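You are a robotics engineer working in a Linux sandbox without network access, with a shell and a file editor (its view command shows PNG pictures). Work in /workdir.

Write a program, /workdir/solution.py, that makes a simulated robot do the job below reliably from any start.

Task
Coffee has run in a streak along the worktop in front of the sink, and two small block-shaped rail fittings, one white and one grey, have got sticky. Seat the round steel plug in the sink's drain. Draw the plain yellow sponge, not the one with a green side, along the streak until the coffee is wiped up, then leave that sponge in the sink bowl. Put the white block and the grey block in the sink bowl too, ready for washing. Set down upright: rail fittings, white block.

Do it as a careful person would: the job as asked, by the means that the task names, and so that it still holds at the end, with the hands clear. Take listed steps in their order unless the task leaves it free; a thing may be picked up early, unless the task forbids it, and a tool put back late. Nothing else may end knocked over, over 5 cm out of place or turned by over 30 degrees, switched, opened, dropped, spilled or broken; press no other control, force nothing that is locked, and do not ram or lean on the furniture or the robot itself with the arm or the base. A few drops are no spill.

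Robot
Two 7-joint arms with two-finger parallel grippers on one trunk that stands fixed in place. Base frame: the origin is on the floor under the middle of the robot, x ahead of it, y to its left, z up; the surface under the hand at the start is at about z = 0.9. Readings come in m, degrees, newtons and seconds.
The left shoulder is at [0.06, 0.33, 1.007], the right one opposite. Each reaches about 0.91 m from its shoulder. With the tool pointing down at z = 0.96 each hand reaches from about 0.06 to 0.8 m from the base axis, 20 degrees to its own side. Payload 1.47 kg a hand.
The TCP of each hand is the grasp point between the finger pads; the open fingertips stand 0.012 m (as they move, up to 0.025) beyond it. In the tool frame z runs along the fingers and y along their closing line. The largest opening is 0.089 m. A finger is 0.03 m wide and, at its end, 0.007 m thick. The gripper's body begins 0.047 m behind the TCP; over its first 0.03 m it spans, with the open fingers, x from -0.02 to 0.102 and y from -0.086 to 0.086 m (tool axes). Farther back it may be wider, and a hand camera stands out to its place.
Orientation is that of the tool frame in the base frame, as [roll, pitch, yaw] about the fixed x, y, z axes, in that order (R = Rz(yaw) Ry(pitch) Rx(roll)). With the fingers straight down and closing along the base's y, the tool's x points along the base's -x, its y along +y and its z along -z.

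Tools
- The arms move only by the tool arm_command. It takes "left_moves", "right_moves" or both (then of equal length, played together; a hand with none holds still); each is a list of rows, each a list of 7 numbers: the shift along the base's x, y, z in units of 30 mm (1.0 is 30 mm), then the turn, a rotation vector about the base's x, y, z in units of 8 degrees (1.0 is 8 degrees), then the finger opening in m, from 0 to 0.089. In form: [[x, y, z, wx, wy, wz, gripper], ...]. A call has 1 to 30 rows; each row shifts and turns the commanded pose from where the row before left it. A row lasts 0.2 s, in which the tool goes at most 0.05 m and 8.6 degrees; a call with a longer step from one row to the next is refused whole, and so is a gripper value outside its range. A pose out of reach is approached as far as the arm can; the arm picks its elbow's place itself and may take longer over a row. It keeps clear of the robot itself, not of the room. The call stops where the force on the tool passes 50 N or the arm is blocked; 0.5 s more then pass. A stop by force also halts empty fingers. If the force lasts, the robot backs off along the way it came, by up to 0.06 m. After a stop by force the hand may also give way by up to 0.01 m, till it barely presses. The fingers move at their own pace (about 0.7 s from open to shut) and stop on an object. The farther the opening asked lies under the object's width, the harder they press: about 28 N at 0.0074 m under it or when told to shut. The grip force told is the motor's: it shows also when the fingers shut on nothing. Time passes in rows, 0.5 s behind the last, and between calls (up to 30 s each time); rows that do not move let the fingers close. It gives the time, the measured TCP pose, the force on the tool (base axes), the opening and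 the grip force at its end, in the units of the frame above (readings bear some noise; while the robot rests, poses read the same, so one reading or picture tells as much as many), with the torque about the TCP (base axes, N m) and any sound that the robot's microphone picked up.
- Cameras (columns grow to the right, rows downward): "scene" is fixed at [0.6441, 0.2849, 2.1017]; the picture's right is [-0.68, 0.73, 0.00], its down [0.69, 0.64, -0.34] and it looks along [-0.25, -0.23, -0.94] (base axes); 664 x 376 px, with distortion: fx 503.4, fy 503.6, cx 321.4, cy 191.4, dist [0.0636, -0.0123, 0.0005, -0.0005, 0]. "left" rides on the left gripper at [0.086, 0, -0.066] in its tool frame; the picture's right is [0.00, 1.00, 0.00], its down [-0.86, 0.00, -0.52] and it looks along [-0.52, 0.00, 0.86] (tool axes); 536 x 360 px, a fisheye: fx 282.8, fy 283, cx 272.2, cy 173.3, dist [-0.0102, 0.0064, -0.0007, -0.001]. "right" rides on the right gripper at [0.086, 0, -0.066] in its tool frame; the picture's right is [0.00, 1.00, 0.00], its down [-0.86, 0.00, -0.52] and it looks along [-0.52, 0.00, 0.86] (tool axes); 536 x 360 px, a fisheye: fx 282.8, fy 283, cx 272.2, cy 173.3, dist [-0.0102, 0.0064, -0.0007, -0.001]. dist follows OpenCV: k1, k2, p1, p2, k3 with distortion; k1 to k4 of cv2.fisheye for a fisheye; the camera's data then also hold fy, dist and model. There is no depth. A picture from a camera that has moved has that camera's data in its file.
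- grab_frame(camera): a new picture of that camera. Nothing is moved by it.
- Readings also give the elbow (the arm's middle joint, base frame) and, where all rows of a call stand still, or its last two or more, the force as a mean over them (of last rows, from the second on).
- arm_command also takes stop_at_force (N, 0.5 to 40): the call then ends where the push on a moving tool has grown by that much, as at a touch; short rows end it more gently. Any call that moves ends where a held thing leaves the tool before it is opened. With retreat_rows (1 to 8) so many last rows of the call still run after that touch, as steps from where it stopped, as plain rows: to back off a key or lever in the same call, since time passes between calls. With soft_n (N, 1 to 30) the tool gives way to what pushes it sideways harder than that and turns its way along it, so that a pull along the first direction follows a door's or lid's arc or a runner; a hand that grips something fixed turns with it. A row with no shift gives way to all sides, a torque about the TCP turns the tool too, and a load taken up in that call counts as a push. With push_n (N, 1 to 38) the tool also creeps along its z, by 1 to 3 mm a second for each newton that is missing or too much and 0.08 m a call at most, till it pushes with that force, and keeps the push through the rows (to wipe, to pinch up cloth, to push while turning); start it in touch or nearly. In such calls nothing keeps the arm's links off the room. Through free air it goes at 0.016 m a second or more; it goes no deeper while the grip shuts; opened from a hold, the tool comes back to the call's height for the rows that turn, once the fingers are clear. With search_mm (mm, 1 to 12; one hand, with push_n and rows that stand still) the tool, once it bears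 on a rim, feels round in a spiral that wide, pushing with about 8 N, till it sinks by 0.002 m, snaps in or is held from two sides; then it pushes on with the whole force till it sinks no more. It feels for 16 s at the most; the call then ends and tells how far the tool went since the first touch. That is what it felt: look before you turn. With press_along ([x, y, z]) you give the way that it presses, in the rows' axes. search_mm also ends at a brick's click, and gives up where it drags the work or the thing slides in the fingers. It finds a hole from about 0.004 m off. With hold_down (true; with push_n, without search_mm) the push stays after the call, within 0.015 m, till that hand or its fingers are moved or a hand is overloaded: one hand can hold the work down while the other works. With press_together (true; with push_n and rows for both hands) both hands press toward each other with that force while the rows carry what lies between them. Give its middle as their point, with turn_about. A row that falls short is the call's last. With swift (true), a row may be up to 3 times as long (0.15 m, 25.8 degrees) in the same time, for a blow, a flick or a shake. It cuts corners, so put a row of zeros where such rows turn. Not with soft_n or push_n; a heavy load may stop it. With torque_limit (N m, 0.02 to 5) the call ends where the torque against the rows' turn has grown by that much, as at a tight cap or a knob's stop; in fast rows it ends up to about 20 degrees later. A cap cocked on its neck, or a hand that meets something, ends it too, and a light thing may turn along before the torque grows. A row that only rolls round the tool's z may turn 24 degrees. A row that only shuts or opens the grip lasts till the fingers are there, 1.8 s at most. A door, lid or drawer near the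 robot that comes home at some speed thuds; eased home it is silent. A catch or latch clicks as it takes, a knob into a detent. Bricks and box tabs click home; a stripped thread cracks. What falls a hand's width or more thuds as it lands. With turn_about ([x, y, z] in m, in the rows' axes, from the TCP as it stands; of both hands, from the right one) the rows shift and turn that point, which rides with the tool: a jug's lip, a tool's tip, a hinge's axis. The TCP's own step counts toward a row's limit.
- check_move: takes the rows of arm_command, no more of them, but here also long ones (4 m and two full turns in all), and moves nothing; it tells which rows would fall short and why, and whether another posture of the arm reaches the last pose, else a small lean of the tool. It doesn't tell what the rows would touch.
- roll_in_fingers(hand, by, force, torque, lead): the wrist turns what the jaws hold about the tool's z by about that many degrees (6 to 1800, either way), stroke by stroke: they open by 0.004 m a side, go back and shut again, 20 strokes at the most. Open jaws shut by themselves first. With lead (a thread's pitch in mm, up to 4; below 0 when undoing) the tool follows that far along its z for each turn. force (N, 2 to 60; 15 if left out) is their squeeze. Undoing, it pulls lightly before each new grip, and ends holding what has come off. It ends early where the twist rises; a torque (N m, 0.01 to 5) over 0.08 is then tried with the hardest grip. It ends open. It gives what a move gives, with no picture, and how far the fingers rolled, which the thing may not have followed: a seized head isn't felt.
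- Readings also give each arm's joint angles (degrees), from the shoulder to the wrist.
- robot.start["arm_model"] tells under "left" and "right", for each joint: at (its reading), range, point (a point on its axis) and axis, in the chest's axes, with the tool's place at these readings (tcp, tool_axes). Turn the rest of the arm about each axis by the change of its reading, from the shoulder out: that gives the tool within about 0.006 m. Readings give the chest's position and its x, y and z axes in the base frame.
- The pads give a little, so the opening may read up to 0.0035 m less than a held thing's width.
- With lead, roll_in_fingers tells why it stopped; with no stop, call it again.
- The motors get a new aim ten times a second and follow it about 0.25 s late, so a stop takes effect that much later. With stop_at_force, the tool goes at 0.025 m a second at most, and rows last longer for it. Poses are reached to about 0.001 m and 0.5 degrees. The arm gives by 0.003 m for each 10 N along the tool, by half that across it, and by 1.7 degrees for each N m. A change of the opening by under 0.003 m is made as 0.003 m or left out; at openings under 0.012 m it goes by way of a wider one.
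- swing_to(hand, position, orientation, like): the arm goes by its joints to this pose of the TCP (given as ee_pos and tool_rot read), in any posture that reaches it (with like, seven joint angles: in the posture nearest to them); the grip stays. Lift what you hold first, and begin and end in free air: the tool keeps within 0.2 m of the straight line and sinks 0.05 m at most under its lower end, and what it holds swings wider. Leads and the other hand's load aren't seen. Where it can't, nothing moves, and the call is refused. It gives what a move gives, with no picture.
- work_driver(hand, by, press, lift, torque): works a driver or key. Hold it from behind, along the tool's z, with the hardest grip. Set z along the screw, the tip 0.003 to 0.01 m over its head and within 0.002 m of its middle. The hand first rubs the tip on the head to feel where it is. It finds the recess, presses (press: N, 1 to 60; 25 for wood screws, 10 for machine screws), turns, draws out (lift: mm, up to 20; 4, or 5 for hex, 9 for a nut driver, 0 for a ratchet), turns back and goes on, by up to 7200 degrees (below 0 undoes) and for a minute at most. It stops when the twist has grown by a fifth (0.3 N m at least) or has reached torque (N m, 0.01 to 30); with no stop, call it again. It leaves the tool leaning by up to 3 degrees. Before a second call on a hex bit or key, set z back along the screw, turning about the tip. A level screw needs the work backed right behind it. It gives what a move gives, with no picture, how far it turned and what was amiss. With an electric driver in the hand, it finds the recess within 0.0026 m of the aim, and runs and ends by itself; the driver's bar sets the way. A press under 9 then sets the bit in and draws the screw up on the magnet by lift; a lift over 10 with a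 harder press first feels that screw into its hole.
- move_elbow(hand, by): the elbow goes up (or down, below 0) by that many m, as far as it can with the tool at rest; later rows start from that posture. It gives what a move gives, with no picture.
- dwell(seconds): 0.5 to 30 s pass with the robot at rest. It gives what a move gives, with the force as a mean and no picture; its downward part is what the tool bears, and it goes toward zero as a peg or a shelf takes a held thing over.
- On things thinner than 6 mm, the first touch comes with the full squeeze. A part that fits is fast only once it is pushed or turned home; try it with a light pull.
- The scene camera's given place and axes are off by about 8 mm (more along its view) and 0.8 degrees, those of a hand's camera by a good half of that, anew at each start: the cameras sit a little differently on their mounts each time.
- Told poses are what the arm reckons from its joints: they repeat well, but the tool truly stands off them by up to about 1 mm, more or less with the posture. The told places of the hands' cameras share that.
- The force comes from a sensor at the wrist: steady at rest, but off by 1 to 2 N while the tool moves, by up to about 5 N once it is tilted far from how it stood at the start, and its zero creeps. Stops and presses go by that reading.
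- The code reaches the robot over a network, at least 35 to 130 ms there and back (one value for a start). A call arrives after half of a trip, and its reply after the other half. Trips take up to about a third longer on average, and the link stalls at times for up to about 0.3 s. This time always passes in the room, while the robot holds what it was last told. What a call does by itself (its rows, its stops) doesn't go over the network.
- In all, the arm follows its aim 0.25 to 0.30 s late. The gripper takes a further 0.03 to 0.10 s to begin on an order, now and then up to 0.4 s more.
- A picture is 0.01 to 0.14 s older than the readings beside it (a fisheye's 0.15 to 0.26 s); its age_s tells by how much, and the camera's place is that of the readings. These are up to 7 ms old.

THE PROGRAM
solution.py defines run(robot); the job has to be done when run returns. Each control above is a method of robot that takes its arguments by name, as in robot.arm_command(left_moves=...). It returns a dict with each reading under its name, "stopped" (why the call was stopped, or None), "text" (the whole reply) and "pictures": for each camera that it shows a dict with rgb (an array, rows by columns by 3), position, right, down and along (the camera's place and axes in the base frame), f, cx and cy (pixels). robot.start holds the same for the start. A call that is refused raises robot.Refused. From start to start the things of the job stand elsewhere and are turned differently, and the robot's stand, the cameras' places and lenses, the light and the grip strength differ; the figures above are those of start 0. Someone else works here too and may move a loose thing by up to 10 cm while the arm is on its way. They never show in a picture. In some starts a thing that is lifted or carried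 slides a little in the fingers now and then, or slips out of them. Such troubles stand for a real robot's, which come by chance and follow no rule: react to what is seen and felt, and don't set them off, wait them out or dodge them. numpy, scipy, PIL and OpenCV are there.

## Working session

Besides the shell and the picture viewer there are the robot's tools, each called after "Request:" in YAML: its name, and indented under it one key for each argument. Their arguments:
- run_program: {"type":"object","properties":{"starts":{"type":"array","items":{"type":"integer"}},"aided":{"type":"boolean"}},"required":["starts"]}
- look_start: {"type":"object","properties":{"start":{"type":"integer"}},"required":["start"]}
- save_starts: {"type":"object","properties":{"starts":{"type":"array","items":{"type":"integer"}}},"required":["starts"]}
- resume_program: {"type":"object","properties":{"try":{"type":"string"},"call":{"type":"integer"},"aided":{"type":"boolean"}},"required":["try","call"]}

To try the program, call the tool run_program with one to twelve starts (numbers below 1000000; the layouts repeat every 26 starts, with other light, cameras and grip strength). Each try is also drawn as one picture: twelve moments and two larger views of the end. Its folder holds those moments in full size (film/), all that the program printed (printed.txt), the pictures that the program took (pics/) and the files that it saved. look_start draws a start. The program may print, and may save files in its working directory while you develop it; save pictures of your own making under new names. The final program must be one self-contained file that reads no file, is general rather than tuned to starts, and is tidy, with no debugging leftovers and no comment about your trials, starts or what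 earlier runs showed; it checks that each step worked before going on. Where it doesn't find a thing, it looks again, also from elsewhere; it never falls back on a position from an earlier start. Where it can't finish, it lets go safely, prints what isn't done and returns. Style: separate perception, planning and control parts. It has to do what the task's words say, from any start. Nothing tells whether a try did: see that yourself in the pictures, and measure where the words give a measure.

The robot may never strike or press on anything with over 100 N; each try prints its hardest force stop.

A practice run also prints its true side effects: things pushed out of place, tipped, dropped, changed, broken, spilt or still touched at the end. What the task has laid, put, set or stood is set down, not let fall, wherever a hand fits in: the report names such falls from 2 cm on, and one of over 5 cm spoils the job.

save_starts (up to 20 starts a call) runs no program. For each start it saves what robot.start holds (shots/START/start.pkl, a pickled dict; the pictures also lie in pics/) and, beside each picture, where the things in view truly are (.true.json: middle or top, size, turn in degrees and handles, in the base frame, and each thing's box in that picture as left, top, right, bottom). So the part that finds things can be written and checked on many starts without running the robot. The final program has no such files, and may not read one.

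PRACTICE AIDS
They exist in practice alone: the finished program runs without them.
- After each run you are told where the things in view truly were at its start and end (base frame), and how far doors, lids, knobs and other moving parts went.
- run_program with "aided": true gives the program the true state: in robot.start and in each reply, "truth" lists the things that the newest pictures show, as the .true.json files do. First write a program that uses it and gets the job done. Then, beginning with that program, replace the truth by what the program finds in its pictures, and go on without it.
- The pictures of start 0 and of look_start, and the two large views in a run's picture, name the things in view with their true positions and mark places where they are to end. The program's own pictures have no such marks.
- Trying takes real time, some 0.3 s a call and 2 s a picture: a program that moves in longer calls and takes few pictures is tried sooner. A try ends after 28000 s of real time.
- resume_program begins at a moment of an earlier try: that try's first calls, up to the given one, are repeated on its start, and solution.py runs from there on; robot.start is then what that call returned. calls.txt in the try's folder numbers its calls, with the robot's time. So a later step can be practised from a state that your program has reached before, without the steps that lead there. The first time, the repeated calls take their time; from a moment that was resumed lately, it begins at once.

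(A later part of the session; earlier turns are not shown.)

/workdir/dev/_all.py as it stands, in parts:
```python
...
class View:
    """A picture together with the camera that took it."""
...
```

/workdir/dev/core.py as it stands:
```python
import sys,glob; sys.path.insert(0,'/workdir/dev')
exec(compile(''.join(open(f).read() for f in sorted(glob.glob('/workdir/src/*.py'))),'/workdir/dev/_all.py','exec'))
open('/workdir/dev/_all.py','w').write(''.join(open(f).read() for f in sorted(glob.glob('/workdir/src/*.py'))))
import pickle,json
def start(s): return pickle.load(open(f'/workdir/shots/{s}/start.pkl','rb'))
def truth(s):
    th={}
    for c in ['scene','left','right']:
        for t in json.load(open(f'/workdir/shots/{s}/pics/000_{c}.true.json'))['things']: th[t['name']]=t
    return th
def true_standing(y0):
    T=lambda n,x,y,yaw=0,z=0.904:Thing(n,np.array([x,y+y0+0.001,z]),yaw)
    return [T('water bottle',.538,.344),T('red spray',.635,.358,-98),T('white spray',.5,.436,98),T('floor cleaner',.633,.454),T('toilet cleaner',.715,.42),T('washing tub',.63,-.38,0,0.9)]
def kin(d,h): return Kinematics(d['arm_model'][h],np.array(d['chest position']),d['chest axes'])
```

Request:
run_program:
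  starts: [28,29,31,32,33,37,38,41,43,46,47,51]
  aided: true

```text
start 28: the program ran to its end; ended at 229 s after 152 calls; force stops 0; side effects: none; picture: runs/008_start28/film.png
truly, at the start (base frame, m): sink plug middle [0.345, 0.228, 0.912], turned -90.0 degrees; sink drain top [0.485, -0.001, 0.754], turned -90.0 degrees; yellow sponge middle [0.44, -0.29, 0.916]; sink bowl top [0.485, -0.001, 0.754], turned -90.0 degrees; rail bracket middle [0.485, 0.242, 0.926], turned -155.0 degrees; rail end block middle [0.636, 0.241, 0.927], turned -93.0 degrees; lid middle [0.538, 0.344, 1.153], turned -76.0 degrees; white edging strip middle [0.288, 0.317, 0.906], turned -75.0 degrees; ironing water bottle middle [0.538, 0.344, 1.031], turned -76.0 degrees; white edging strip middle [0.335, 0.358, 0.906], turned -66.0 degrees; limescale spray trigger middle [0.495, 0.472, 1.129], turned to -0.0 degrees (shut 0.0, open 24.0); degreaser spray trigger middle [0.631, 0.327, 1.099], turned to -0.0 degrees (shut 0.0, open 24.0); limescale spray middle [0.5, 0.436, 1.036], turned -82.0 degrees; white edging strip middle [0.366, 0.421, 0.906], turned -66.0 degrees; nail brush middle [0.26, -0.29, 0.917], turned -75.0 degrees; degreaser spray middle [0.635, 0.358, 1.018], turned 82.0 degrees
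truly, at the end (base frame, m): sink plug middle [0.486, -0.002, 0.762], turned -90.0 degrees; sink drain top [0.485, -0.001, 0.754], turned -90.0 degrees; yellow sponge middle [0.405, -0.062, 0.77]; sink bowl top [0.485, -0.001, 0.754], turned -90.0 degrees; rail bracket middle [0.405, 0.059, 0.776], turned -125.0 degrees; rail end block middle [0.565, 0.079, 0.777], turned -95.0 degrees; sponge middle [0.3, -0.5, 0.916]; nail brush middle [0.26, -0.29, 0.917], turned -75.0 degrees; tap aerator middle [0.31, -0.65, 0.908], turned -90.0 degrees; sink tap lever middle [0.668, 0.151, 0.992], turned to -0.0 degrees (shut 0.0, open 60.0); ultrasonic bath time button middle [0.402, -0.7, 0.946], slid to -0.0 (shut 0.0, open 0.003); crank washer crank middle [0.64, -0.401, 1.057], turned to 0.0 degrees (shut 0.0, open 360.0); ultrasonic bath lid middle [0.495, -0.77, 1.041], turned to -0.0 degrees (shut 0.0, open 105.0); crank washer middle [0.64, -0.387, 1.007], turned -90.0 degrees; brass belt buckle middle [0.31, -0.75, 0.904], turned -70.0 degrees; white edging strip middle [0.288, 0.317, 0.906], turned -75.0 degrees
truly, parts that move: limescale spray trigger turns from 0 (shut) to 24 (open) degrees: -0 at the start, -0 to -0 on the way, -0 at the end; degreaser spray trigger turns from 0 (shut) to 24 (open) degrees: -0 at the start, -0 to -0 on the way, -0 at the end; sink tap lever turns from 0 (shut) to 60 (open) degrees: -0 at the start, -0 to -0 on the way, -0 at the end; white sink drawer slides from 0 (shut) to 330 (open) mm: 0 at the start, 0 to 0 on the way, 0 at the end; crank washer crank turns from 0 (shut) to 360 (open) degrees: 0 at the start, 0 to 0 on the way, 0 at the end; ultrasonic bath time button slides from 0 (shut) to 3 (open) mm: -0 at the start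, -0 to -0 on the way, -0 at the end; ultrasonic bath lid turns from 0 (shut) to 105 (open) degrees: -0 at the start, -0 to -0 on the way, -0 at the end

start 29: the program ran to its end; ended at 240 s after 152 calls; force stops 0; side effects: none; picture: runs/008_start29/film.png
truly, at the start (base frame, m): sink plug middle [0.336, 0.166, 0.912], turned -92.0 degrees; sink drain top [0.485, -0.051, 0.754], turned -90.0 degrees; yellow sponge middle [0.44, -0.34, 0.916]; sink bowl top [0.485, -0.051, 0.754], turned -90.0 degrees; rail bracket middle [0.427, 0.181, 0.926], turned -152.0 degrees; rail end block middle [0.623, 0.158, 0.927], turned 127.0 degrees; lid middle [0.538, 0.294, 1.153], turned -76.0 degrees; nail brush middle [0.26, -0.34, 0.917], turned -75.0 degrees; ironing water bottle middle [0.538, 0.294, 1.031], turned -76.0 degrees; degreaser spray trigger middle [0.631, 0.277, 1.099], turned to -0.0 degrees (shut 0.0, open 24.0); limescale spray trigger middle [0.495, 0.422, 1.129], turned to -0.0 degrees (shut 0.0, open 24.0); white edging strip middle [0.288, 0.267, 0.906], turned -75.0 degrees; white edging strip middle [0.335, 0.308, 0.906], turned -66.0 degrees; limescale spray middle [0.5, 0.386, 1.036], turned -82.0 degrees; sink tap lever middle [0.668, 0.101, 0.992], turned to -0.0 degrees (shut 0.0, open 60.0); white edging strip middle [0.366, 0.371, 0.906], turned -66.0 degrees
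truly, at the end (base frame, m): sink plug middle [0.487, -0.053, 0.762], turned -92.0 degrees; sink drain top [0.485, -0.051, 0.754], turned -90.0 degrees; yellow sponge middle [0.404, -0.111, 0.77]; sink bowl top [0.485, -0.051, 0.754], turned -90.0 degrees; rail bracket middle [0.405, 0.009, 0.776], turned -122.0 degrees; rail end block middle [0.585, -0.071, 0.777], turned 123.0 degrees; sponge middle [0.3, -0.55, 0.916]; nail brush middle [0.26, -0.34, 0.917], turned -75.0 degrees; sink tap lever middle [0.668, 0.101, 0.992], turned to -0.0 degrees (shut 0.0, open 60.0); crank washer crank middle [0.64, -0.451, 1.057], turned to 0.0 degrees (shut 0.0, open 360.0); tap aerator middle [0.31, -0.7, 0.908], turned -90.0 degrees; ultrasonic bath time button middle [0.402, -0.75, 0.946], slid to -0.0 (shut 0.0, open 0.003); crank washer middle [0.64, -0.437, 1.007], turned -90.0 degrees; white edging strip middle [0.288, 0.267, 0.906], turned -75.0 degrees; ironing water bottle middle [0.538, 0.294, 1.031], turned -76.0 degrees; lid middle [0.538, 0.294, 1.153], turned -76.0 degrees
truly, parts that move: degreaser spray trigger turns from 0 (shut) to 24 (open) degrees: -0 at the start, -0 to -0 on the way, -0 at the end; limescale spray trigger turns from 0 (shut) to 24 (open) degrees: -0 at the start, -0 to -0 on the way, -0 at the end; sink tap lever turns from 0 (shut) to 60 (open) degrees: -0 at the start, -0 to -0 on the way, -0 at the end; crank washer crank turns from 0 (shut) to 360 (open) degrees: 0 at the start, 0 to 0 on the way, 0 at the end; ultrasonic bath time button slides from 0 (shut) to 3 (open) mm: -0 at the start, -0 to -0 on the way, -0 at the end; white sink drawer slides from 0 (shut) to 330 (open) mm: 0 at the start, 0 to 0 on the way, 0 at the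 end; ultrasonic bath lid turns from 0 (shut) to 105 (open) degrees: -0 at the start, -0 to -0 on the way, -0 at the end

start 31: the program ran to its end; ended at 257 s after 176 calls; force stops 0; side effects: none; picture: runs/008_start31/film.png
truly, at the start (base frame, m): sink plug middle [0.345, 0.178, 0.912], turned -90.0 degrees; sink drain top [0.485, -0.051, 0.754], turned -90.0 degrees; yellow sponge middle [0.44, -0.34, 0.916]; sink bowl top [0.485, -0.051, 0.754], turned -90.0 degrees; rail bracket middle [0.45, 0.262, 0.926], turned -138.0 degrees; rail end block middle [0.641, 0.166, 0.927], turned 151.0 degrees; lid middle [0.538, 0.294, 1.153], turned -76.0 degrees; nail brush middle [0.26, -0.34, 0.917], turned -75.0 degrees; ironing water bottle middle [0.538, 0.294, 1.031], turned -76.0 degrees; limescale spray trigger middle [0.495, 0.422, 1.129], turned to -0.0 degrees (shut 0.0, open 24.0); degreaser spray trigger middle [0.631, 0.277, 1.099], turned to -0.0 degrees (shut 0.0, open 24.0); white edging strip middle [0.288, 0.267, 0.906], turned -75.0 degrees; limescale spray middle [0.5, 0.386, 1.036], turned -82.0 degrees; white edging strip middle [0.335, 0.308, 0.906], turned -66.0 degrees; sink tap lever middle [0.668, 0.101, 0.992], turned to -0.0 degrees (shut 0.0, open 60.0); white edging strip middle [0.365, 0.371, 0.906], turned -67.0 degrees
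truly, at the end (base frame, m): sink plug middle [0.486, -0.053, 0.762], turned -90.0 degrees; sink drain top [0.485, -0.051, 0.754], turned -90.0 degrees; yellow sponge middle [0.406, -0.111, 0.77]; sink bowl top [0.485, -0.051, 0.754], turned -90.0 degrees; rail bracket middle [0.585, -0.051, 0.776], turned 177.0 degrees; rail end block middle [0.641, 0.166, 0.927], turned 151.0 degrees; sink tap lever middle [0.668, 0.101, 0.992], turned to -0.0 degrees (shut 0.0, open 60.0); ironing water bottle middle [0.538, 0.294, 1.031], turned -76.0 degrees; degreaser spray middle [0.635, 0.308, 1.018], turned 82.0 degrees; lid middle [0.538, 0.294, 1.153], turned -76.0 degrees; limescale spray middle [0.5, 0.386, 1.036], turned -82.0 degrees; floor cleaner bottle middle [0.632, 0.403, 1.037], turned -85.0 degrees; toilet gel bottle middle [0.715, 0.373, 1.05], turned -90.0 degrees; sponge middle [0.3, -0.55, 0.916]; nail brush middle [0.26, -0.34, 0.917], turned -75.0 degrees; scouring cream bottle middle [0.585, 0.467, 0.981], turned -90.0 degrees
truly, parts that move: limescale spray trigger turns from 0 (shut) to 24 (open) degrees: -0 at the start, -0 to -0 on the way, -0 at the end; degreaser spray trigger turns from 0 (shut) to 24 (open) degrees: -0 at the start, -0 to -0 on the way, -0 at the end; sink tap lever turns from 0 (shut) to 60 (open) degrees: -0 at the start, -0 to -0 on the way, -0 at the end; crank washer crank turns from 0 (shut) to 360 (open) degrees: 0 at the start, 0 to 0 on the way, 0 at the end; ultrasonic bath time button slides from 0 (shut) to 3 (open) mm: -0 at the start, -0 to -0 on the way, -0 at the end; white sink drawer slides from 0 (shut) to 330 (open) mm: 0 at the start, 0 to 0 on the way, 0 at the end; ultrasonic bath lid turns from 0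 (shut) to 105 (open) degrees: -0 at the start, -0 to -0 on the way, -0 at the end
crash

start 32: the program ran to its end; ended at 246 s after 153 calls; force stops 0; side effects: none; picture: runs/008_start32/film.png
truly, at the start (base frame, m): sink plug middle [0.396, 0.162, 0.912], turned -13.0 degrees; sink drain top [0.485, -0.051, 0.754], turned -90.0 degrees; yellow sponge middle [0.44, -0.34, 0.916]; sink bowl top [0.485, -0.051, 0.754], turned -90.0 degrees; rail bracket middle [0.487, 0.198, 0.926], turned -139.0 degrees; rail end block middle [0.628, 0.178, 0.927], turned 126.0 degrees; lid middle [0.538, 0.294, 1.153], turned -76.0 degrees; ironing water bottle middle [0.538, 0.294, 1.031], turned -76.0 degrees; white edging strip middle [0.288, 0.267, 0.906], turned -75.0 degrees; white edging strip middle [0.335, 0.308, 0.906], turned -66.0 degrees; degreaser spray trigger middle [0.631, 0.277, 1.099], turned to -0.0 degrees (shut 0.0, open 24.0); limescale spray middle [0.5, 0.386, 1.036], turned -82.0 degrees; limescale spray trigger middle [0.495, 0.422, 1.129], turned to -0.0 degrees (shut 0.0, open 24.0); white edging strip middle [0.366, 0.371, 0.906], turned -66.0 degrees; sink tap lever middle [0.668, 0.101, 0.992], turned to -0.0 degrees (shut 0.0, open 60.0); degreaser spray middle [0.635, 0.308, 1.018], turned 82.0 degrees
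truly, at the end (base frame, m): sink plug middle [0.488, -0.055, 0.762], turned -13.0 degrees; sink drain top [0.485, -0.051, 0.754], turned -90.0 degrees; yellow sponge middle [0.403, -0.112, 0.77]; sink bowl top [0.485, -0.051, 0.754], turned -90.0 degrees; rail bracket middle [0.587, -0.072, 0.776], turned 176.0 degrees; rail end block middle [0.406, 0.008, 0.777], turned -54.0 degrees; sponge middle [0.3, -0.55, 0.916]; nail brush middle [0.26, -0.34, 0.917], turned -75.0 degrees; sink tap lever middle [0.668, 0.101, 0.992], turned to -0.0 degrees (shut 0.0, open 60.0); crank washer crank middle [0.64, -0.451, 1.057], turned to 0.0 degrees (shut 0.0, open 360.0); tap aerator middle [0.31, -0.7, 0.908], turned -90.0 degrees; ultrasonic bath time button middle [0.402, -0.75, 0.946], slid to -0.0 (shut 0.0, open 0.003); crank washer middle [0.64, -0.437, 1.007], turned -90.0 degrees; white edging strip middle [0.288, 0.267, 0.906], turned -75.0 degrees; ironing water bottle middle [0.538, 0.294, 1.031], turned -76.0 degrees; lid middle [0.538, 0.294, 1.153], turned -76.0 degrees
truly, parts that move: degreaser spray trigger turns from 0 (shut) to 24 (open) degrees: -0 at the start, -0 to -0 on the way, -0 at the end; limescale spray trigger turns from 0 (shut) to 24 (open) degrees: -0 at the start, -0 to -0 on the way, -0 at the end; sink tap lever turns from 0 (shut) to 60 (open) degrees: -0 at the start, -0 to -0 on the way, -0 at the end; crank washer crank turns from 0 (shut) to 360 (open) degrees: 0 at the start, 0 to 0 on the way, 0 at the end; ultrasonic bath time button slides from 0 (shut) to 3 (open) mm: -0 at the start, -0 to -0 on the way, -0 at the end; white sink drawer slides from 0 (shut) to 330 (open) mm: 0 at the start, 0 to 0 on the way, 0 at the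 end; ultrasonic bath lid turns from 0 (shut) to 105 (open) degrees: -0 at the start, -0 to -0 on the way, -0 at the end

start 33: the program ran to its end; ended at 234 s after 152 calls; force stops 0; side effects: none; picture: runs/008_start33/film.png
truly, at the start (base frame, m): sink plug middle [0.345, 0.178, 0.912], turned -90.0 degrees; sink drain top [0.485, -0.051, 0.754], turned -90.0 degrees; yellow sponge middle [0.44, -0.34, 0.916]; sink bowl top [0.485, -0.051, 0.754], turned -90.0 degrees; rail bracket middle [0.453, 0.185, 0.926], turned -175.0 degrees; rail end block middle [0.633, 0.182, 0.927], turned 147.0 degrees; lid middle [0.538, 0.294, 1.153], turned -76.0 degrees; ironing water bottle middle [0.538, 0.294, 1.031], turned -76.0 degrees; white edging strip middle [0.288, 0.267, 0.906], turned -75.0 degrees; degreaser spray trigger middle [0.631, 0.277, 1.099], turned to -0.0 degrees (shut 0.0, open 24.0); nail brush middle [0.26, -0.34, 0.917], turned -75.0 degrees; white edging strip middle [0.335, 0.308, 0.906], turned -66.0 degrees; limescale spray trigger middle [0.495, 0.422, 1.129], turned to -0.0 degrees (shut 0.0, open 24.0); sink tap lever middle [0.668, 0.101, 0.992], turned to -0.0 degrees (shut 0.0, open 60.0); limescale spray middle [0.5, 0.386, 1.036], turned -82.0 degrees; white edging strip middle [0.366, 0.371, 0.906], turned -66.0 degrees
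truly, at the end (base frame, m): sink plug middle [0.487, -0.053, 0.762], turned -84.0 degrees; sink drain top [0.485, -0.051, 0.754], turned -90.0 degrees; yellow sponge middle [0.404, -0.111, 0.77]; sink bowl top [0.485, -0.051, 0.754], turned -90.0 degrees; rail bracket middle [0.406, 0.009, 0.776], turned -115.0 degrees; rail end block middle [0.586, -0.049, 0.777], turned 151.0 degrees; sponge middle [0.3, -0.55, 0.916]; nail brush middle [0.26, -0.34, 0.917], turned -75.0 degrees; sink tap lever middle [0.668, 0.101, 0.992], turned to -0.0 degrees (shut 0.0, open 60.0); crank washer crank middle [0.64, -0.451, 1.057], turned to 0.0 degrees (shut 0.0, open 360.0); tap aerator middle [0.31, -0.7, 0.908], turned -90.0 degrees; ultrasonic bath time button middle [0.402, -0.75, 0.946], slid to -0.0 (shut 0.0, open 0.003); crank washer middle [0.64, -0.437, 1.007], turned -90.0 degrees; white edging strip middle [0.288, 0.267, 0.906], turned -75.0 degrees; ironing water bottle middle [0.538, 0.294, 1.031], turned -76.0 degrees; lid middle [0.538, 0.294, 1.153], turned -76.0 degrees
truly, parts that move: degreaser spray trigger turns from 0 (shut) to 24 (open) degrees: -0 at the start, -0 to -0 on the way, -0 at the end; limescale spray trigger turns from 0 (shut) to 24 (open) degrees: -0 at the start, -0 to -0 on the way, -0 at the end; sink tap lever turns from 0 (shut) to 60 (open) degrees: -0 at the start, -0 to -0 on the way, -0 at the end; crank washer crank turns from 0 (shut) to 360 (open) degrees: 0 at the start, 0 to 0 on the way, 0 at the end; ultrasonic bath time button slides from 0 (shut) to 3 (open) mm: -0 at the start, -0 to -0 on the way, -0 at the end; white sink drawer slides from 0 (shut) to 330 (open) mm: 0 at the start, 0 to 0 on the way, 0 at the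 end

start 37: the program ran to its end; ended at 245 s after 153 calls; force stops 0; side effects: none; picture: runs/008_start37/film.png
truly, at the start (base frame, m): sink plug middle [0.345, 0.228, 0.912], turned -90.0 degrees; sink drain top [0.485, -0.001, 0.754], turned -90.0 degrees; yellow sponge middle [0.44, -0.29, 0.916]; sink bowl top [0.485, -0.001, 0.754], turned -90.0 degrees; rail bracket middle [0.449, 0.316, 0.926], turned -80.0 degrees; rail end block middle [0.657, 0.26, 0.927], turned -2.0 degrees; lid middle [0.538, 0.344, 1.153], turned -76.0 degrees; ironing water bottle middle [0.538, 0.344, 1.031], turned -76.0 degrees; white edging strip middle [0.288, 0.317, 0.906], turned -75.0 degrees; white edging strip middle [0.335, 0.358, 0.906], turned -66.0 degrees; limescale spray trigger middle [0.495, 0.472, 1.129], turned to -0.0 degrees (shut 0.0, open 24.0); degreaser spray trigger middle [0.631, 0.327, 1.099], turned to -0.0 degrees (shut 0.0, open 24.0); limescale spray middle [0.5, 0.436, 1.036], turned -82.0 degrees; white edging strip middle [0.366, 0.421, 0.906], turned -66.0 degrees; nail brush middle [0.26, -0.29, 0.917], turned -75.0 degrees; sink tap lever middle [0.668, 0.151, 0.992], turned to -0.0 degrees (shut 0.0, open 60.0)
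truly, at the end (base frame, m): sink plug middle [0.487, -0.003, 0.762], turned -90.0 degrees; sink drain top [0.485, -0.001, 0.754], turned -90.0 degrees; yellow sponge middle [0.405, -0.061, 0.77]; sink bowl top [0.485, -0.001, 0.754], turned -90.0 degrees; rail bracket middle [0.586, -0.001, 0.776], turned -94.0 degrees; rail end block middle [0.402, 0.057, 0.777], turned -151.0 degrees; sponge middle [0.3, -0.5, 0.916]; nail brush middle [0.26, -0.29, 0.917], turned -75.0 degrees; tap aerator middle [0.31, -0.65, 0.908], turned -90.0 degrees; sink tap lever middle [0.668, 0.151, 0.992], turned to -0.0 degrees (shut 0.0, open 60.0); ultrasonic bath time button middle [0.402, -0.7, 0.946], slid to -0.0 (shut 0.0, open 0.003); crank washer crank middle [0.64, -0.401, 1.057], turned to 0.0 degrees (shut 0.0, open 360.0); ultrasonic bath lid middle [0.495, -0.77, 1.041], turned to -0.0 degrees (shut 0.0, open 105.0); crank washer middle [0.64, -0.387, 1.007], turned -90.0 degrees; brass belt buckle middle [0.31, -0.75, 0.904], turned -70.0 degrees; white edging strip middle [0.288, 0.317, 0.906], turned -75.0 degrees
truly, parts that move: limescale spray trigger turns from 0 (shut) to 24 (open) degrees: -0 at the start, -0 to -0 on the way, -0 at the end; degreaser spray trigger turns from 0 (shut) to 24 (open) degrees: -0 at the start, -0 to -0 on the way, -0 at the end; sink tap lever turns from 0 (shut) to 60 (open) degrees: -0 at the start, -0 to -0 on the way, -0 at the end; crank washer crank turns from 0 (shut) to 360 (open) degrees: 0 at the start, 0 to 0 on the way, 0 at the end; ultrasonic bath time button slides from 0 (shut) to 3 (open) mm: -0 at the start, -0 to -0 on the way, -0 at the end; white sink drawer slides from 0 (shut) to 330 (open) mm: 0 at the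 start, 0 to 0 on the way, 0 at the end; ultrasonic bath lid turns from 0 (shut) to 105 (open) degrees: -0 at the start, -0 to -0 on the way, -0 at the end

start 38: the program ran to its end; ended at 241 s after 152 calls; force stops 0; side effects: none; picture: runs/008_start38/film.png
truly, at the start (base frame, m): sink plug middle [0.345, 0.178, 0.912], turned -90.0 degrees; sink drain top [0.485, -0.051, 0.754], turned -90.0 degrees; yellow sponge middle [0.44, -0.34, 0.916]; sink bowl top [0.485, -0.051, 0.754], turned -90.0 degrees; rail bracket middle [0.469, 0.192, 0.926], turned 3.0 degrees; rail end block middle [0.628, 0.186, 0.927], turned -7.0 degrees; lid middle [0.538, 0.294, 1.153], turned -76.0 degrees; ironing water bottle middle [0.538, 0.294, 1.031], turned -76.0 degrees; white edging strip middle [0.288, 0.267, 0.906], turned -75.0 degrees; white edging strip middle [0.335, 0.308, 0.906], turned -66.0 degrees; limescale spray trigger middle [0.495, 0.422, 1.129], turned to -0.0 degrees (shut 0.0, open 24.0); degreaser spray trigger middle [0.631, 0.277, 1.099], turned to -0.0 degrees (shut 0.0, open 24.0); limescale spray middle [0.5, 0.386, 1.036], turned -82.0 degrees; nail brush middle [0.26, -0.34, 0.917], turned -75.0 degrees; white edging strip middle [0.366, 0.371, 0.906], turned -66.0 degrees; sink tap lever middle [0.668, 0.101, 0.992], turned to -0.0 degrees (shut 0.0, open 60.0)
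truly, at the end (base frame, m): sink plug middle [0.487, -0.053, 0.762], turned -92.0 degrees; sink drain top [0.485, -0.051, 0.754], turned -90.0 degrees; yellow sponge middle [0.404, -0.112, 0.77]; sink bowl top [0.485, -0.051, 0.754], turned -90.0 degrees; rail bracket middle [0.405, 0.009, 0.776], turned 63.0 degrees; rail end block middle [0.584, -0.012, 0.777], turned 56.0 degrees; sponge middle [0.3, -0.55, 0.916]; nail brush middle [0.255, -0.339, 0.917], turned -68.0 degrees; sink tap lever middle [0.668, 0.101, 0.992], turned to -0.0 degrees (shut 0.0, open 60.0); crank washer crank middle [0.64, -0.451, 1.057], turned to 0.0 degrees (shut 0.0, open 360.0); tap aerator middle [0.31, -0.7, 0.908], turned -90.0 degrees; ultrasonic bath time button middle [0.402, -0.75, 0.946], slid to -0.0 (shut 0.0, open 0.003); crank washer middle [0.64, -0.437, 1.007], turned -90.0 degrees; white edging strip middle [0.288, 0.267, 0.906], turned -75.0 degrees; ironing water bottle middle [0.538, 0.294, 1.031], turned -76.0 degrees; lid middle [0.538, 0.294, 1.153], turned -76.0 degrees
truly, parts that move: limescale spray trigger turns from 0 (shut) to 24 (open) degrees: -0 at the start, -0 to -0 on the way, -0 at the end; degreaser spray trigger turns from 0 (shut) to 24 (open) degrees: -0 at the start, -0 to -0 on the way, -0 at the end; sink tap lever turns from 0 (shut) to 60 (open) degrees: -0 at the start, -0 to -0 on the way, -0 at the end; crank washer crank turns from 0 (shut) to 360 (open) degrees: 0 at the start, 0 to 0 on the way, 0 at the end; ultrasonic bath time button slides from 0 (shut) to 3 (open) mm: -0 at the start, -0 to -0 on the way, -0 at the end; white sink drawer slides from 0 (shut) to 330 (open) mm: 0 at the start, 0 to 0 on the way, 0 at the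 end

start 41: the program ran to its end; ended at 237 s after 152 calls; force stops 0; side effects: none; picture: runs/008_start41/film.png
truly, at the start (base frame, m): sink plug middle [0.345, 0.228, 0.912], turned -90.0 degrees; sink drain top [0.485, -0.001, 0.754], turned -90.0 degrees; yellow sponge middle [0.44, -0.29, 0.916]; sink bowl top [0.485, -0.001, 0.754], turned -90.0 degrees; rail bracket middle [0.447, 0.23, 0.926], turned -64.0 degrees; rail end block middle [0.676, 0.258, 0.927], turned -119.0 degrees; lid middle [0.538, 0.344, 1.153], turned -76.0 degrees; nail brush middle [0.26, -0.29, 0.917], turned -75.0 degrees; ironing water bottle middle [0.538, 0.344, 1.031], turned -76.0 degrees; degreaser spray trigger middle [0.631, 0.327, 1.099], turned to -0.0 degrees (shut 0.0, open 24.0); white edging strip middle [0.288, 0.317, 0.906], turned -75.0 degrees; limescale spray trigger middle [0.495, 0.472, 1.129], turned to -0.0 degrees (shut 0.0, open 24.0); white edging strip middle [0.335, 0.358, 0.906], turned -66.0 degrees; limescale spray middle [0.5, 0.436, 1.036], turned -82.0 degrees; sink tap lever middle [0.668, 0.151, 0.992], turned to -0.0 degrees (shut 0.0, open 60.0); white edging strip middle [0.366, 0.421, 0.906], turned -66.0 degrees
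truly, at the end (base frame, m): sink plug middle [0.486, -0.002, 0.762], turned -90.0 degrees; sink drain top [0.485, -0.001, 0.754], turned -90.0 degrees; yellow sponge middle [0.405, -0.06, 0.77]; sink bowl top [0.485, -0.001, 0.754], turned -90.0 degrees; rail bracket middle [0.564, 0.058, 0.776], turned -49.0 degrees; rail end block middle [0.404, 0.06, 0.777], turned -119.0 degrees; sponge middle [0.3, -0.5, 0.916]; nail brush middle [0.259, -0.29, 0.917], turned -73.0 degrees; tap aerator middle [0.31, -0.65, 0.908], turned -90.0 degrees; sink tap lever middle [0.668, 0.151, 0.992], turned to -0.0 degrees (shut 0.0, open 60.0); ultrasonic bath time button middle [0.402, -0.7, 0.946], slid to -0.0 (shut 0.0, open 0.003); crank washer crank middle [0.64, -0.401, 1.057], turned to 0.0 degrees (shut 0.0, open 360.0); ultrasonic bath lid middle [0.495, -0.77, 1.041], turned to -0.0 degrees (shut 0.0, open 105.0); crank washer middle [0.64, -0.387, 1.007], turned -90.0 degrees; brass belt buckle middle [0.31, -0.75, 0.904], turned -70.0 degrees; white edging strip middle [0.288, 0.317, 0.906], turned -75.0 degrees
truly, parts that move: degreaser spray trigger turns from 0 (shut) to 24 (open) degrees: -0 at the start, -0 to -0 on the way, -0 at the end; limescale spray trigger turns from 0 (shut) to 24 (open) degrees: -0 at the start, -0 to -0 on the way, -0 at the end; sink tap lever turns from 0 (shut) to 60 (open) degrees: -0 at the start, -0 to -0 on the way, -0 at the end; crank washer crank turns from 0 (shut) to 360 (open) degrees: 0 at the start, 0 to 0 on the way, 0 at the end; ultrasonic bath time button slides from 0 (shut) to 3 (open) mm: -0 at the start, -0 to -0 on the way, -0 at the end; white sink drawer slides from 0 (shut) to 330 (open) mm: 0 at the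 start, 0 to 0 on the way, 0 at the end; ultrasonic bath lid turns from 0 (shut) to 105 (open) degrees: -0 at the start, -0 to -0 on the way, -0 at the end

start 43: the program ran to its end; ended at 236 s after 156 calls; force stops 0; side effects: none; picture: runs/008_start43/film.png
truly, at the start (base frame, m): sink plug middle [0.315, 0.158, 0.912], turned 13.0 degrees; sink drain top [0.485, -0.051, 0.754], turned -90.0 degrees; yellow sponge middle [0.44, -0.34, 0.916]; sink bowl top [0.485, -0.051, 0.754], turned -90.0 degrees; rail bracket middle [0.468, 0.186, 0.926], turned -58.0 degrees; rail end block middle [0.589, 0.212, 0.927], turned 13.0 degrees; lid middle [0.538, 0.294, 1.153], turned -76.0 degrees; nail brush middle [0.26, -0.34, 0.917], turned -75.0 degrees; ironing water bottle middle [0.538, 0.294, 1.031], turned -76.0 degrees; degreaser spray trigger middle [0.631, 0.277, 1.099], turned to -0.0 degrees (shut 0.0, open 24.0); limescale spray trigger middle [0.495, 0.422, 1.129], turned to -0.0 degrees (shut 0.0, open 24.0); white edging strip middle [0.288, 0.267, 0.906], turned -75.0 degrees; white edging strip middle [0.335, 0.308, 0.906], turned -66.0 degrees; limescale spray middle [0.5, 0.386, 1.036], turned -82.0 degrees; sink tap lever middle [0.668, 0.101, 0.992], turned to -0.0 degrees (shut 0.0, open 60.0); white edging strip middle [0.366, 0.371, 0.906], turned -66.0 degrees
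truly, at the end (base frame, m): sink plug middle [0.488, -0.054, 0.762], turned 15.0 degrees; sink drain top [0.485, -0.051, 0.754], turned -90.0 degrees; yellow sponge middle [0.404, -0.11, 0.77]; sink bowl top [0.485, -0.051, 0.754], turned -90.0 degrees; rail bracket middle [0.565, -0.012, 0.776], turned -73.0 degrees; rail end block middle [0.445, 0.03, 0.777], turned 4.0 degrees; sponge middle [0.3, -0.55, 0.916]; nail brush middle [0.26, -0.34, 0.917], turned -75.0 degrees; sink tap lever middle [0.668, 0.101, 0.992], turned to -0.0 degrees (shut 0.0, open 60.0); crank washer crank middle [0.64, -0.451, 1.057], turned to 0.0 degrees (shut 0.0, open 360.0); tap aerator middle [0.31, -0.7, 0.908], turned -90.0 degrees; ultrasonic bath time button middle [0.402, -0.75, 0.946], slid to -0.0 (shut 0.0, open 0.003); crank washer middle [0.64, -0.437, 1.007], turned -90.0 degrees; white edging strip middle [0.288, 0.267, 0.906], turned -75.0 degrees; ironing water bottle middle [0.538, 0.294, 1.031], turned -76.0 degrees; lid middle [0.538, 0.294, 1.153], turned -76.0 degrees
truly, parts that move: degreaser spray trigger turns from 0 (shut) to 24 (open) degrees: -0 at the start, -0 to -0 on the way, -0 at the end; limescale spray trigger turns from 0 (shut) to 24 (open) degrees: -0 at the start, -0 to -0 on the way, -0 at the end; sink tap lever turns from 0 (shut) to 60 (open) degrees: -0 at the start, -0 to -0 on the way, -0 at the end; crank washer crank turns from 0 (shut) to 360 (open) degrees: 0 at the start, 0 to 0 on the way, 0 at the end; ultrasonic bath time button slides from 0 (shut) to 3 (open) mm: -0 at the start, -0 to -0 on the way, -0 at the end; white sink drawer slides from 0 (shut) to 330 (open) mm: 0 at the start, 0 to 0 on the way, 0 at the end

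start 46: the program ran to its end; ended at 266 s after 164 calls; force stops 0; side effects: none; picture: runs/008_start46/film.png
truly, at the start (base frame, m): sink plug middle [0.364, 0.113, 0.912], turned 95.0 degrees; sink drain top [0.485, -0.101, 0.754], turned -90.0 degrees; yellow sponge middle [0.44, -0.39, 0.916]; sink bowl top [0.485, -0.101, 0.754], turned -90.0 degrees; rail bracket middle [0.455, 0.203, 0.926], turned 42.0 degrees; rail end block middle [0.617, 0.158, 0.927], turned -57.0 degrees; lid middle [0.538, 0.244, 1.153], turned -76.0 degrees; ironing water bottle middle [0.538, 0.244, 1.031], turned -76.0 degrees; limescale spray trigger middle [0.495, 0.372, 1.129], turned to -0.0 degrees (shut 0.0, open 24.0); degreaser spray trigger middle [0.631, 0.227, 1.099], turned to -0.0 degrees (shut 0.0, open 24.0); white edging strip middle [0.288, 0.217, 0.906], turned -75.0 degrees; limescale spray middle [0.5, 0.336, 1.036], turned -82.0 degrees; white edging strip middle [0.335, 0.258, 0.906], turned -66.0 degrees; white edging strip middle [0.366, 0.321, 0.906], turned -66.0 degrees; nail brush middle [0.26, -0.39, 0.917], turned -75.0 degrees; degreaser spray middle [0.635, 0.258, 1.018], turned 82.0 degrees
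truly, at the end (base frame, m): sink plug middle [0.486, -0.103, 0.762], turned 96.0 degrees; sink drain top [0.485, -0.101, 0.754], turned -90.0 degrees; yellow sponge middle [0.404, -0.161, 0.77]; sink bowl top [0.485, -0.101, 0.754], turned -90.0 degrees; rail bracket middle [0.586, -0.103, 0.776], turned -3.0 degrees; rail end block middle [0.404, -0.046, 0.777], turned -26.0 degrees; nail brush middle [0.26, -0.39, 0.917], turned -75.0 degrees; sponge middle [0.3, -0.6, 0.916]; sink tap lever middle [0.668, 0.051, 0.992], turned to -0.0 degrees (shut 0.0, open 60.0); crank washer crank middle [0.64, -0.501, 1.057], turned to 0.0 degrees (shut 0.0, open 360.0); crank washer middle [0.64, -0.487, 1.007], turned -90.0 degrees; tap aerator middle [0.31, -0.75, 0.908], turned -90.0 degrees; white edging strip middle [0.288, 0.217, 0.906], turned -75.0 degrees; ironing water bottle middle [0.538, 0.244, 1.031], turned -76.0 degrees; lid middle [0.538, 0.244, 1.153], turned -76.0 degrees; ultrasonic bath time button middle [0.402, -0.8, 0.946], slid to -0.0 (shut 0.0, open 0.003)
truly, parts that move: limescale spray trigger turns from 0 (shut) to 24 (open) degrees: -0 at the start, -0 to -0 on the way, -0 at the end; degreaser spray trigger turns from 0 (shut) to 24 (open) degrees: -0 at the start, -0 to -0 on the way, -0 at the end; sink tap lever turns from 0 (shut) to 60 (open) degrees: -0 at the start, -0 to -0 on the way, -0 at the end; crank washer crank turns from 0 (shut) to 360 (open) degrees: 0 at the start, 0 to 0 on the way, 0 at the end; white sink drawer slides from 0 (shut) to 330 (open) mm: 0 at the start, 0 to 0 on the way, 0 at the end; ultrasonic bath time button slides from 0 (shut) to 3 (open) mm: -0 at the start, -0 to -0 on the way, -0 at the end

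start 47: the program ran to its end; ended at 289 s after 179 calls; force stops 0; side effects: none; picture: runs/008_start47/film.png
truly, at the start (base frame, m): sink plug middle [0.56, 0.13, 0.912], turned 152.0 degrees; sink drain top [0.485, -0.101, 0.754], turned -90.0 degrees; yellow sponge middle [0.44, -0.39, 0.916]; sink bowl top [0.485, -0.101, 0.754], turned -90.0 degrees; rail bracket middle [0.445, 0.225, 0.926], turned -116.0 degrees; rail end block middle [0.66, 0.165, 0.927], turned 113.0 degrees; lid middle [0.538, 0.244, 1.153], turned -76.0 degrees; limescale spray trigger middle [0.495, 0.372, 1.129], turned to -0.0 degrees (shut 0.0, open 24.0); ironing water bottle middle [0.538, 0.244, 1.031], turned -76.0 degrees; degreaser spray trigger middle [0.631, 0.227, 1.099], turned to -0.0 degrees (shut 0.0, open 24.0); limescale spray middle [0.5, 0.336, 1.036], turned -82.0 degrees; white edging strip middle [0.288, 0.217, 0.906], turned -75.0 degrees; white edging strip middle [0.335, 0.258, 0.906], turned -66.0 degrees; white edging strip middle [0.365, 0.321, 0.906], turned -67.0 degrees; nail brush middle [0.26, -0.39, 0.917], turned -75.0 degrees; degreaser spray middle [0.635, 0.258, 1.018], turned 82.0 degrees
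truly, at the end (base frame, m): sink plug middle [0.488, -0.104, 0.762], turned 121.0 degrees; sink drain top [0.485, -0.101, 0.754], turned -90.0 degrees; yellow sponge middle [0.404, -0.163, 0.77]; sink bowl top [0.485, -0.101, 0.754], turned -90.0 degrees; rail bracket middle [0.405, -0.042, 0.776], turned 18.0 degrees; rail end block middle [0.66, 0.165, 0.927], turned 113.0 degrees; sink tap lever middle [0.668, 0.051, 0.992], turned to -0.0 degrees (shut 0.0, open 60.0); degreaser spray middle [0.635, 0.258, 1.018], turned 82.0 degrees; ironing water bottle middle [0.538, 0.244, 1.031], turned -76.0 degrees; toilet gel bottle middle [0.715, 0.323, 1.05], turned -90.0 degrees; floor cleaner bottle middle [0.632, 0.353, 1.037], turned -85.0 degrees; limescale spray middle [0.5, 0.336, 1.036], turned -82.0 degrees; nail brush middle [0.26, -0.39, 0.917], turned -75.0 degrees; sponge middle [0.3, -0.6, 0.916]; red soap dish middle [0.675, 0.437, 0.926], turned -80.0 degrees; white edging strip middle [0.335, 0.258, 0.906], turned -66.0 degrees
truly, parts that move: limescale spray trigger turns from 0 (shut) to 24 (open) degrees: -0 at the start, -0 to -0 on the way, -0 at the end; degreaser spray trigger turns from 0 (shut) to 24 (open) degrees: -0 at the start, -0 to -0 on the way, -0 at the end; sink tap lever turns from 0 (shut) to 60 (open) degrees: -0 at the start, -0 to -0 on the way, -0 at the end; crank washer crank turns from 0 (shut) to 360 (open) degrees: 0 at the start, 0 to 0 on the way, 0 at the end; white sink drawer slides from 0 (shut) to 330 (open) mm: 0 at the start, 0 to 0 on the way, 0 at the end
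crash

start 51: the program ran to its end; ended at 248 s after 154 calls; force stops 0; side effects: none; picture: runs/008_start51/film.png
truly, at the start (base frame, m): sink plug middle [0.345, 0.228, 0.912], turned -90.0 degrees; sink drain top [0.485, -0.001, 0.754], turned -90.0 degrees; yellow sponge middle [0.44, -0.29, 0.916]; sink bowl top [0.485, -0.001, 0.754], turned -90.0 degrees; rail bracket middle [0.439, 0.234, 0.926], turned 163.0 degrees; rail end block middle [0.737, 0.336, 0.927], turned 57.0 degrees; lid middle [0.538, 0.344, 1.153], turned -76.0 degrees; nail brush middle [0.26, -0.29, 0.917], turned -75.0 degrees; limescale spray trigger middle [0.495, 0.472, 1.129], turned to -0.0 degrees (shut 0.0, open 24.0); ironing water bottle middle [0.538, 0.344, 1.031], turned -76.0 degrees; white edging strip middle [0.288, 0.317, 0.906], turned -75.0 degrees; white edging strip middle [0.335, 0.358, 0.906], turned -66.0 degrees; degreaser spray trigger middle [0.631, 0.327, 1.099], turned to -0.0 degrees (shut 0.0, open 24.0); limescale spray middle [0.5, 0.436, 1.036], turned -82.0 degrees; white edging strip middle [0.366, 0.421, 0.906], turned -66.0 degrees; crank washer crank middle [0.64, -0.401, 1.057], turned to 0.0 degrees (shut 0.0, open 360.0)
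truly, at the end (base frame, m): sink plug middle [0.488, -0.004, 0.762], turned -90.0 degrees; sink drain top [0.485, -0.001, 0.754], turned -90.0 degrees; yellow sponge middle [0.405, -0.061, 0.77]; sink bowl top [0.485, -0.001, 0.754], turned -90.0 degrees; rail bracket middle [0.406, 0.059, 0.776], turned -137.0 degrees; rail end block middle [0.589, 0.004, 0.777], turned 44.0 degrees; sponge middle [0.3, -0.5, 0.916]; nail brush middle [0.26, -0.29, 0.917], turned -75.0 degrees; tap aerator middle [0.31, -0.65, 0.908], turned -90.0 degrees; sink tap lever middle [0.668, 0.151, 0.992], turned to -0.0 degrees (shut 0.0, open 60.0); ultrasonic bath time button middle [0.402, -0.7, 0.946], slid to -0.0 (shut 0.0, open 0.003); crank washer crank middle [0.64, -0.401, 1.057], turned to 0.0 degrees (shut 0.0, open 360.0); ultrasonic bath lid middle [0.495, -0.77, 1.041], turned to -0.0 degrees (shut 0.0, open 105.0); crank washer middle [0.64, -0.387, 1.007], turned -90.0 degrees; brass belt buckle middle [0.31, -0.75, 0.904], turned -70.0 degrees; white edging strip middle [0.288, 0.317, 0.906], turned -75.0 degrees
truly, parts that move: limescale spray trigger turns from 0 (shut) to 24 (open) degrees: -0 at the start, -0 to -0 on the way, -0 at the end; degreaser spray trigger turns from 0 (shut) to 24 (open) degrees: -0 at the start, -0 to -0 on the way, -0 at the end; crank washer crank turns from 0 (shut) to 360 (open) degrees: 0 at the start, 0 to 0 on the way, 0 at the end; sink tap lever turns from 0 (shut) to 60 (open) degrees: -0 at the start, -0 to -0 on the way, -0 at the end; white sink drawer slides from 0 (shut) to 330 (open) mm: 0 at the start, 0 to 0 on the way, 0 at the end; ultrasonic bath time button slides from 0 (shut) to 3 (open) mm: -0 at the start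, -0 to -0 on the way, -0 at the end; ultrasonic bath lid turns from 0 (shut) to 105 (open) degrees: -0 at the start, -0 to -0 on the way, -0 at the end
```

```bash
cd /workdir; cat runs/008_start31/log.txt | cut -c1-230; for s in 28 29 32 33 37 38 41 43 46 47 51; do echo "== $s"; grep -E "MOVED|STOP|SOUND|TROUBLE|blocked|Error|Trouble|joint diff|now" runs/008_start$s/log.txt | cut -c1-200; done
```

```text
sink plug [ 0.345  0.178  0.936 -0.     0.     0.   ] 2.4 clr 0.029
  closed 0.018 [-0.2  0.1  0.3] 27.8
  lifted [-0. -1. 24.] tilt 0 op 0.018
  above [ 0. -1. 24.] tilt 1 op 0.018
  touch dz 0.0003 [ 0.  -0.1  0.1]
  press dz -0.0030 [-4.6  4.2 20.5]
  put [0.486, -0.053, 0.762] 0
yellow sponge [ 0.44  -0.34   0.933 -9.567  0.     0.   ] 0.9 clr 0.024
  closed 0.0428 [-0.4  0.1  3.2] 7.8
  lifted [-0. -0. 23.] tilt None op 0.0423
  wiped dz 0.0036 -0.0024 [ 0.  -3.7  5.6] 0.0428
   [-0. -0. 22.] tilt None op 0.0423
  wiped dz 0.0033 -0.0024 [-0.4 -3.3  5.5] 0.0428
   [ 0. -0. 22.] tilt None op 0.0423
  wiped dz 0.0041 -0.0030 [-0.6 -3.7  6.1] 0.0428
   [-0. -0. 21.] tilt None op 0.0423
  above [ 0. -0. 21.] tilt None op 0.0423
  touch dz 0.0024 [-0.1  0.4  1.8]
  put [0.406, -0.111, 0.77] None
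rail bracket [ 0.447  0.259  0.949 42.    15.     0.   ] 0.8 clr 0.030
  closed 0.0396 [ 0.9 -0.3  1.2] 28.3
  lifted [ 3. -0. 23.] tilt 1 op 0.0396
  above [ 2.  0. 23.] tilt 0 op 0.0396
  touch dz -0.0001 [ 0.2 -0.3  0.8]
  put [0.585, -0.051, 0.776] 0
rail end block [  0.624   0.171   0.943 158.    -35.     -5.   ] 5.2 clr 0.010
  blocked/moved stopped in row 7 (left hand): the force on the tool changed by as much as was asked; the commanded pose now lies on the row's line, as far along as the tool got [ 0.8 -0.3  0.3]
rail end block [  0.624   0.171   0.943 158.    -35.     -5.   ] 5.0 clr 0.009
  blocked/moved stopped in row 7 (left hand): the force on the tool changed by as much as was asked; the commanded pose now lies on the row's line, as far along as the tool got [ 0.6 -0.2  0.8]
rail end block [  0.624   0.171   0.943 158.    -35.     -5.   ] 5.0 clr 0.010
  blocked/moved stopped in row 7 (left hand): the force on the tool changed by as much as was asked; the commanded pose now lies on the row's line, as far along as the tool got [0.  0.7 0.7]
rail end block [  0.624   0.171   0.943 158.    -35.     -5.   ] 5.0 clr 0.010
  blocked/moved stopped in row 7 (left hand): the force on the tool changed by as much as was asked; the commanded pose now lies on the row's line, as far along as the tool got [-2.1  0.   1.5]
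rail end block [  0.624   0.171   0.943 158.    -35.     -5.   ] 5.1 clr 0.009
  blocked/moved stopped in row 7 (left hand): the force on the tool changed by as much as was asked; the commanded pose now lies on the row's line, as far along as the tool got [-2.1  0.8  1.2]
Traceback (most recent call last):
  File "solution.py", line 705, in run
    try: job(Spy(robot))
         ~~~^^^^^^^^^^^^
  File "solution.py", line 801, in job
    taken.append(retry(L,n,do_block))
                 ~~~~~^^^^^^^^^^^^^^
  File "solution.py", line 761, in retry
    try: return f()
                ~^^
  File "solution.py", line 798, in do_block
    b,g=pick(L,n,S,lambda S,b:block_grasps(S,b,True),0.025)
    ^^^
TypeError: cannot unpack non-iterable NoneType object

== 28
== 29
== 32
== 33
== 37
== 38
  MOVED wiped 113.7 nail brush [ 0.26  -0.34   0.917] [ 0.255 -0.339  0.917] -68.0 0
== 41
== 43
  MOVED entry rail bracket 166.4 rail bracket [0.468 0.186 0.926] [0.532 0.176 0.926] -58.0 0
== 46
  MOVED entry rail end block 206.9 rail end block [0.617 0.158 0.927] [0.676 0.191 0.927] -62.0 0
  TROUBLE 206.9 no grasp pose [ 0.612  0.143  1.014 46.6    9.9    5.3  ] op 0.0705
  now {'name': 'rail end block', 'centre': [0.676, 0.191, 0.927], 'size': [0.048, 0.04, 0.046], 'yaw': -62.0, 'tilt': 0, 'foot_top_z': [0.904, 0.95]}
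  now {'name': 'rail end block', 'centre': [0.676, 0.191, 0.927], 'size': [0.048, 0.04, 0.046], 'yaw': -62.0, 'tilt': 0, 'foot_top_z': [0.904, 0.95]}
== 47
  blocked/moved stopped in row 7 (left hand): the force on the tool changed by as much as was asked; the commanded pose now lies on the row's line, as far along as the tool got [-2.8  1.3 -0.1]
  blocked/moved stopped in row 7 (left hand): the force on the tool changed by as much as was asked; the commanded pose now lies on the row's line, as far along as the tool got [-3.2  1.5  1. ]
  blocked/moved stopped in row 7 (left hand): the force on the tool changed by as much as was asked; the commanded pose now lies on the row's line, as far along as the tool got [-2.4 -0.1  0.3]
  blocked/moved stopped in row 7 (left hand): the force on the tool changed by as much as was asked; the commanded pose now lies on the row's line, as far along as the tool got [-1.9 -0.2  0.6]
  blocked/moved stopped in row 7 (left hand): the force on the tool changed by as much as was asked; the commanded pose now lies on the row's line, as far along as the tool got [-1.5  1.2  0.7]
TypeError: cannot unpack non-iterable NoneType object
== 51
```

```bash
cd /workdir; grep -A1 "^rail end" runs/008_start47/log.txt | head -2 | cut -c1-100; cat > dev/data.py <<'E'
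from core import *
def load(s,run='008'):
    D=pickle.load(open(f'/workdir/runs/{run}_start{s}/data.pkl','rb'))
    for d in D: d['view']=View(d['pic'],d['cam'],d['tool'],d['opening'] or 0)
    return D
def grid(ims,cols,out,scale=1.0):
    h=max(i.shape[0] for i in ims);w=max(i.shape[1] for i in ims);rows=(len(ims)+cols-1)//cols
    M=np.zeros((rows*h,cols*w,3),np.uint8)
    for k,i in enumerate(ims): M[k//cols*h:k//cols*h+i.shape[0],k%cols*w:k%cols*w+i.shape[1]]=i
    cv2.imwrite(out,cv2.resize(M,None,fx=scale,fy=scale,interpolation=cv2.INTER_CUBIC if scale>1 else cv2.INTER_AREA)[...,::-1])
def lab(im,t):
    im=np.ascontiguousarray(im).copy();cv2.putText(im,str(t),(3,14),0,0.45,(255,0,0),1);return im
E
cat > dev/t3.py <<'E'
from data import *
ims=[]
for s in (31,47):
    D=load(s);E=[d for d in D if d['tag'].endswith('end block')]
    for d in E[1:3] if E[0]['tag'].startswith('before') else E[:2]: ims.append(lab(d['view'].rgb,d['tag']));print(np.round(d['tool'],4),d['opening'])
    ims.append(cv2.imread(sorted(glob.glob(f'/workdir/runs/008_start{s}/film/*'))[-2])[...,::-1][:360,:536])
grid(ims,3,'/workdir/dev/m1.png')
E
cd dev; python3 t3.py; ls ../runs/008_start31/film
```

```text
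rail end block [ 6.52e-01  1.59e-01  9.48e-01  2.17e+02 -2.00e+01  0.00e+00] 11.9 clr 0.021
  blocked/moved stopped in row 7 (left hand): the force on the tool changed by as much as was asked;
[  0.588    0.1793   0.9954 158.1    -35.1     -4.5   ] 0.0712
[  0.6196   0.172    0.9486 158.     -35.1     -5.    ] 0.0712
[ 6.345e-01  1.461e-01  1.008e+00  2.173e+02 -2.020e+01 -1.000e-01] 0.0663
[ 6.500e-01  1.582e-01  9.541e-01  2.168e+02 -2.000e+01  2.000e-01] 0.0686
00_0s.png
01_16s.png
02_31s.png
03_48s.png
04_68s.png
05_87s.png
06_107s.png
07_131s.png
08_158s.png
09_186s.png
10_220s.png
11_257s.png
```

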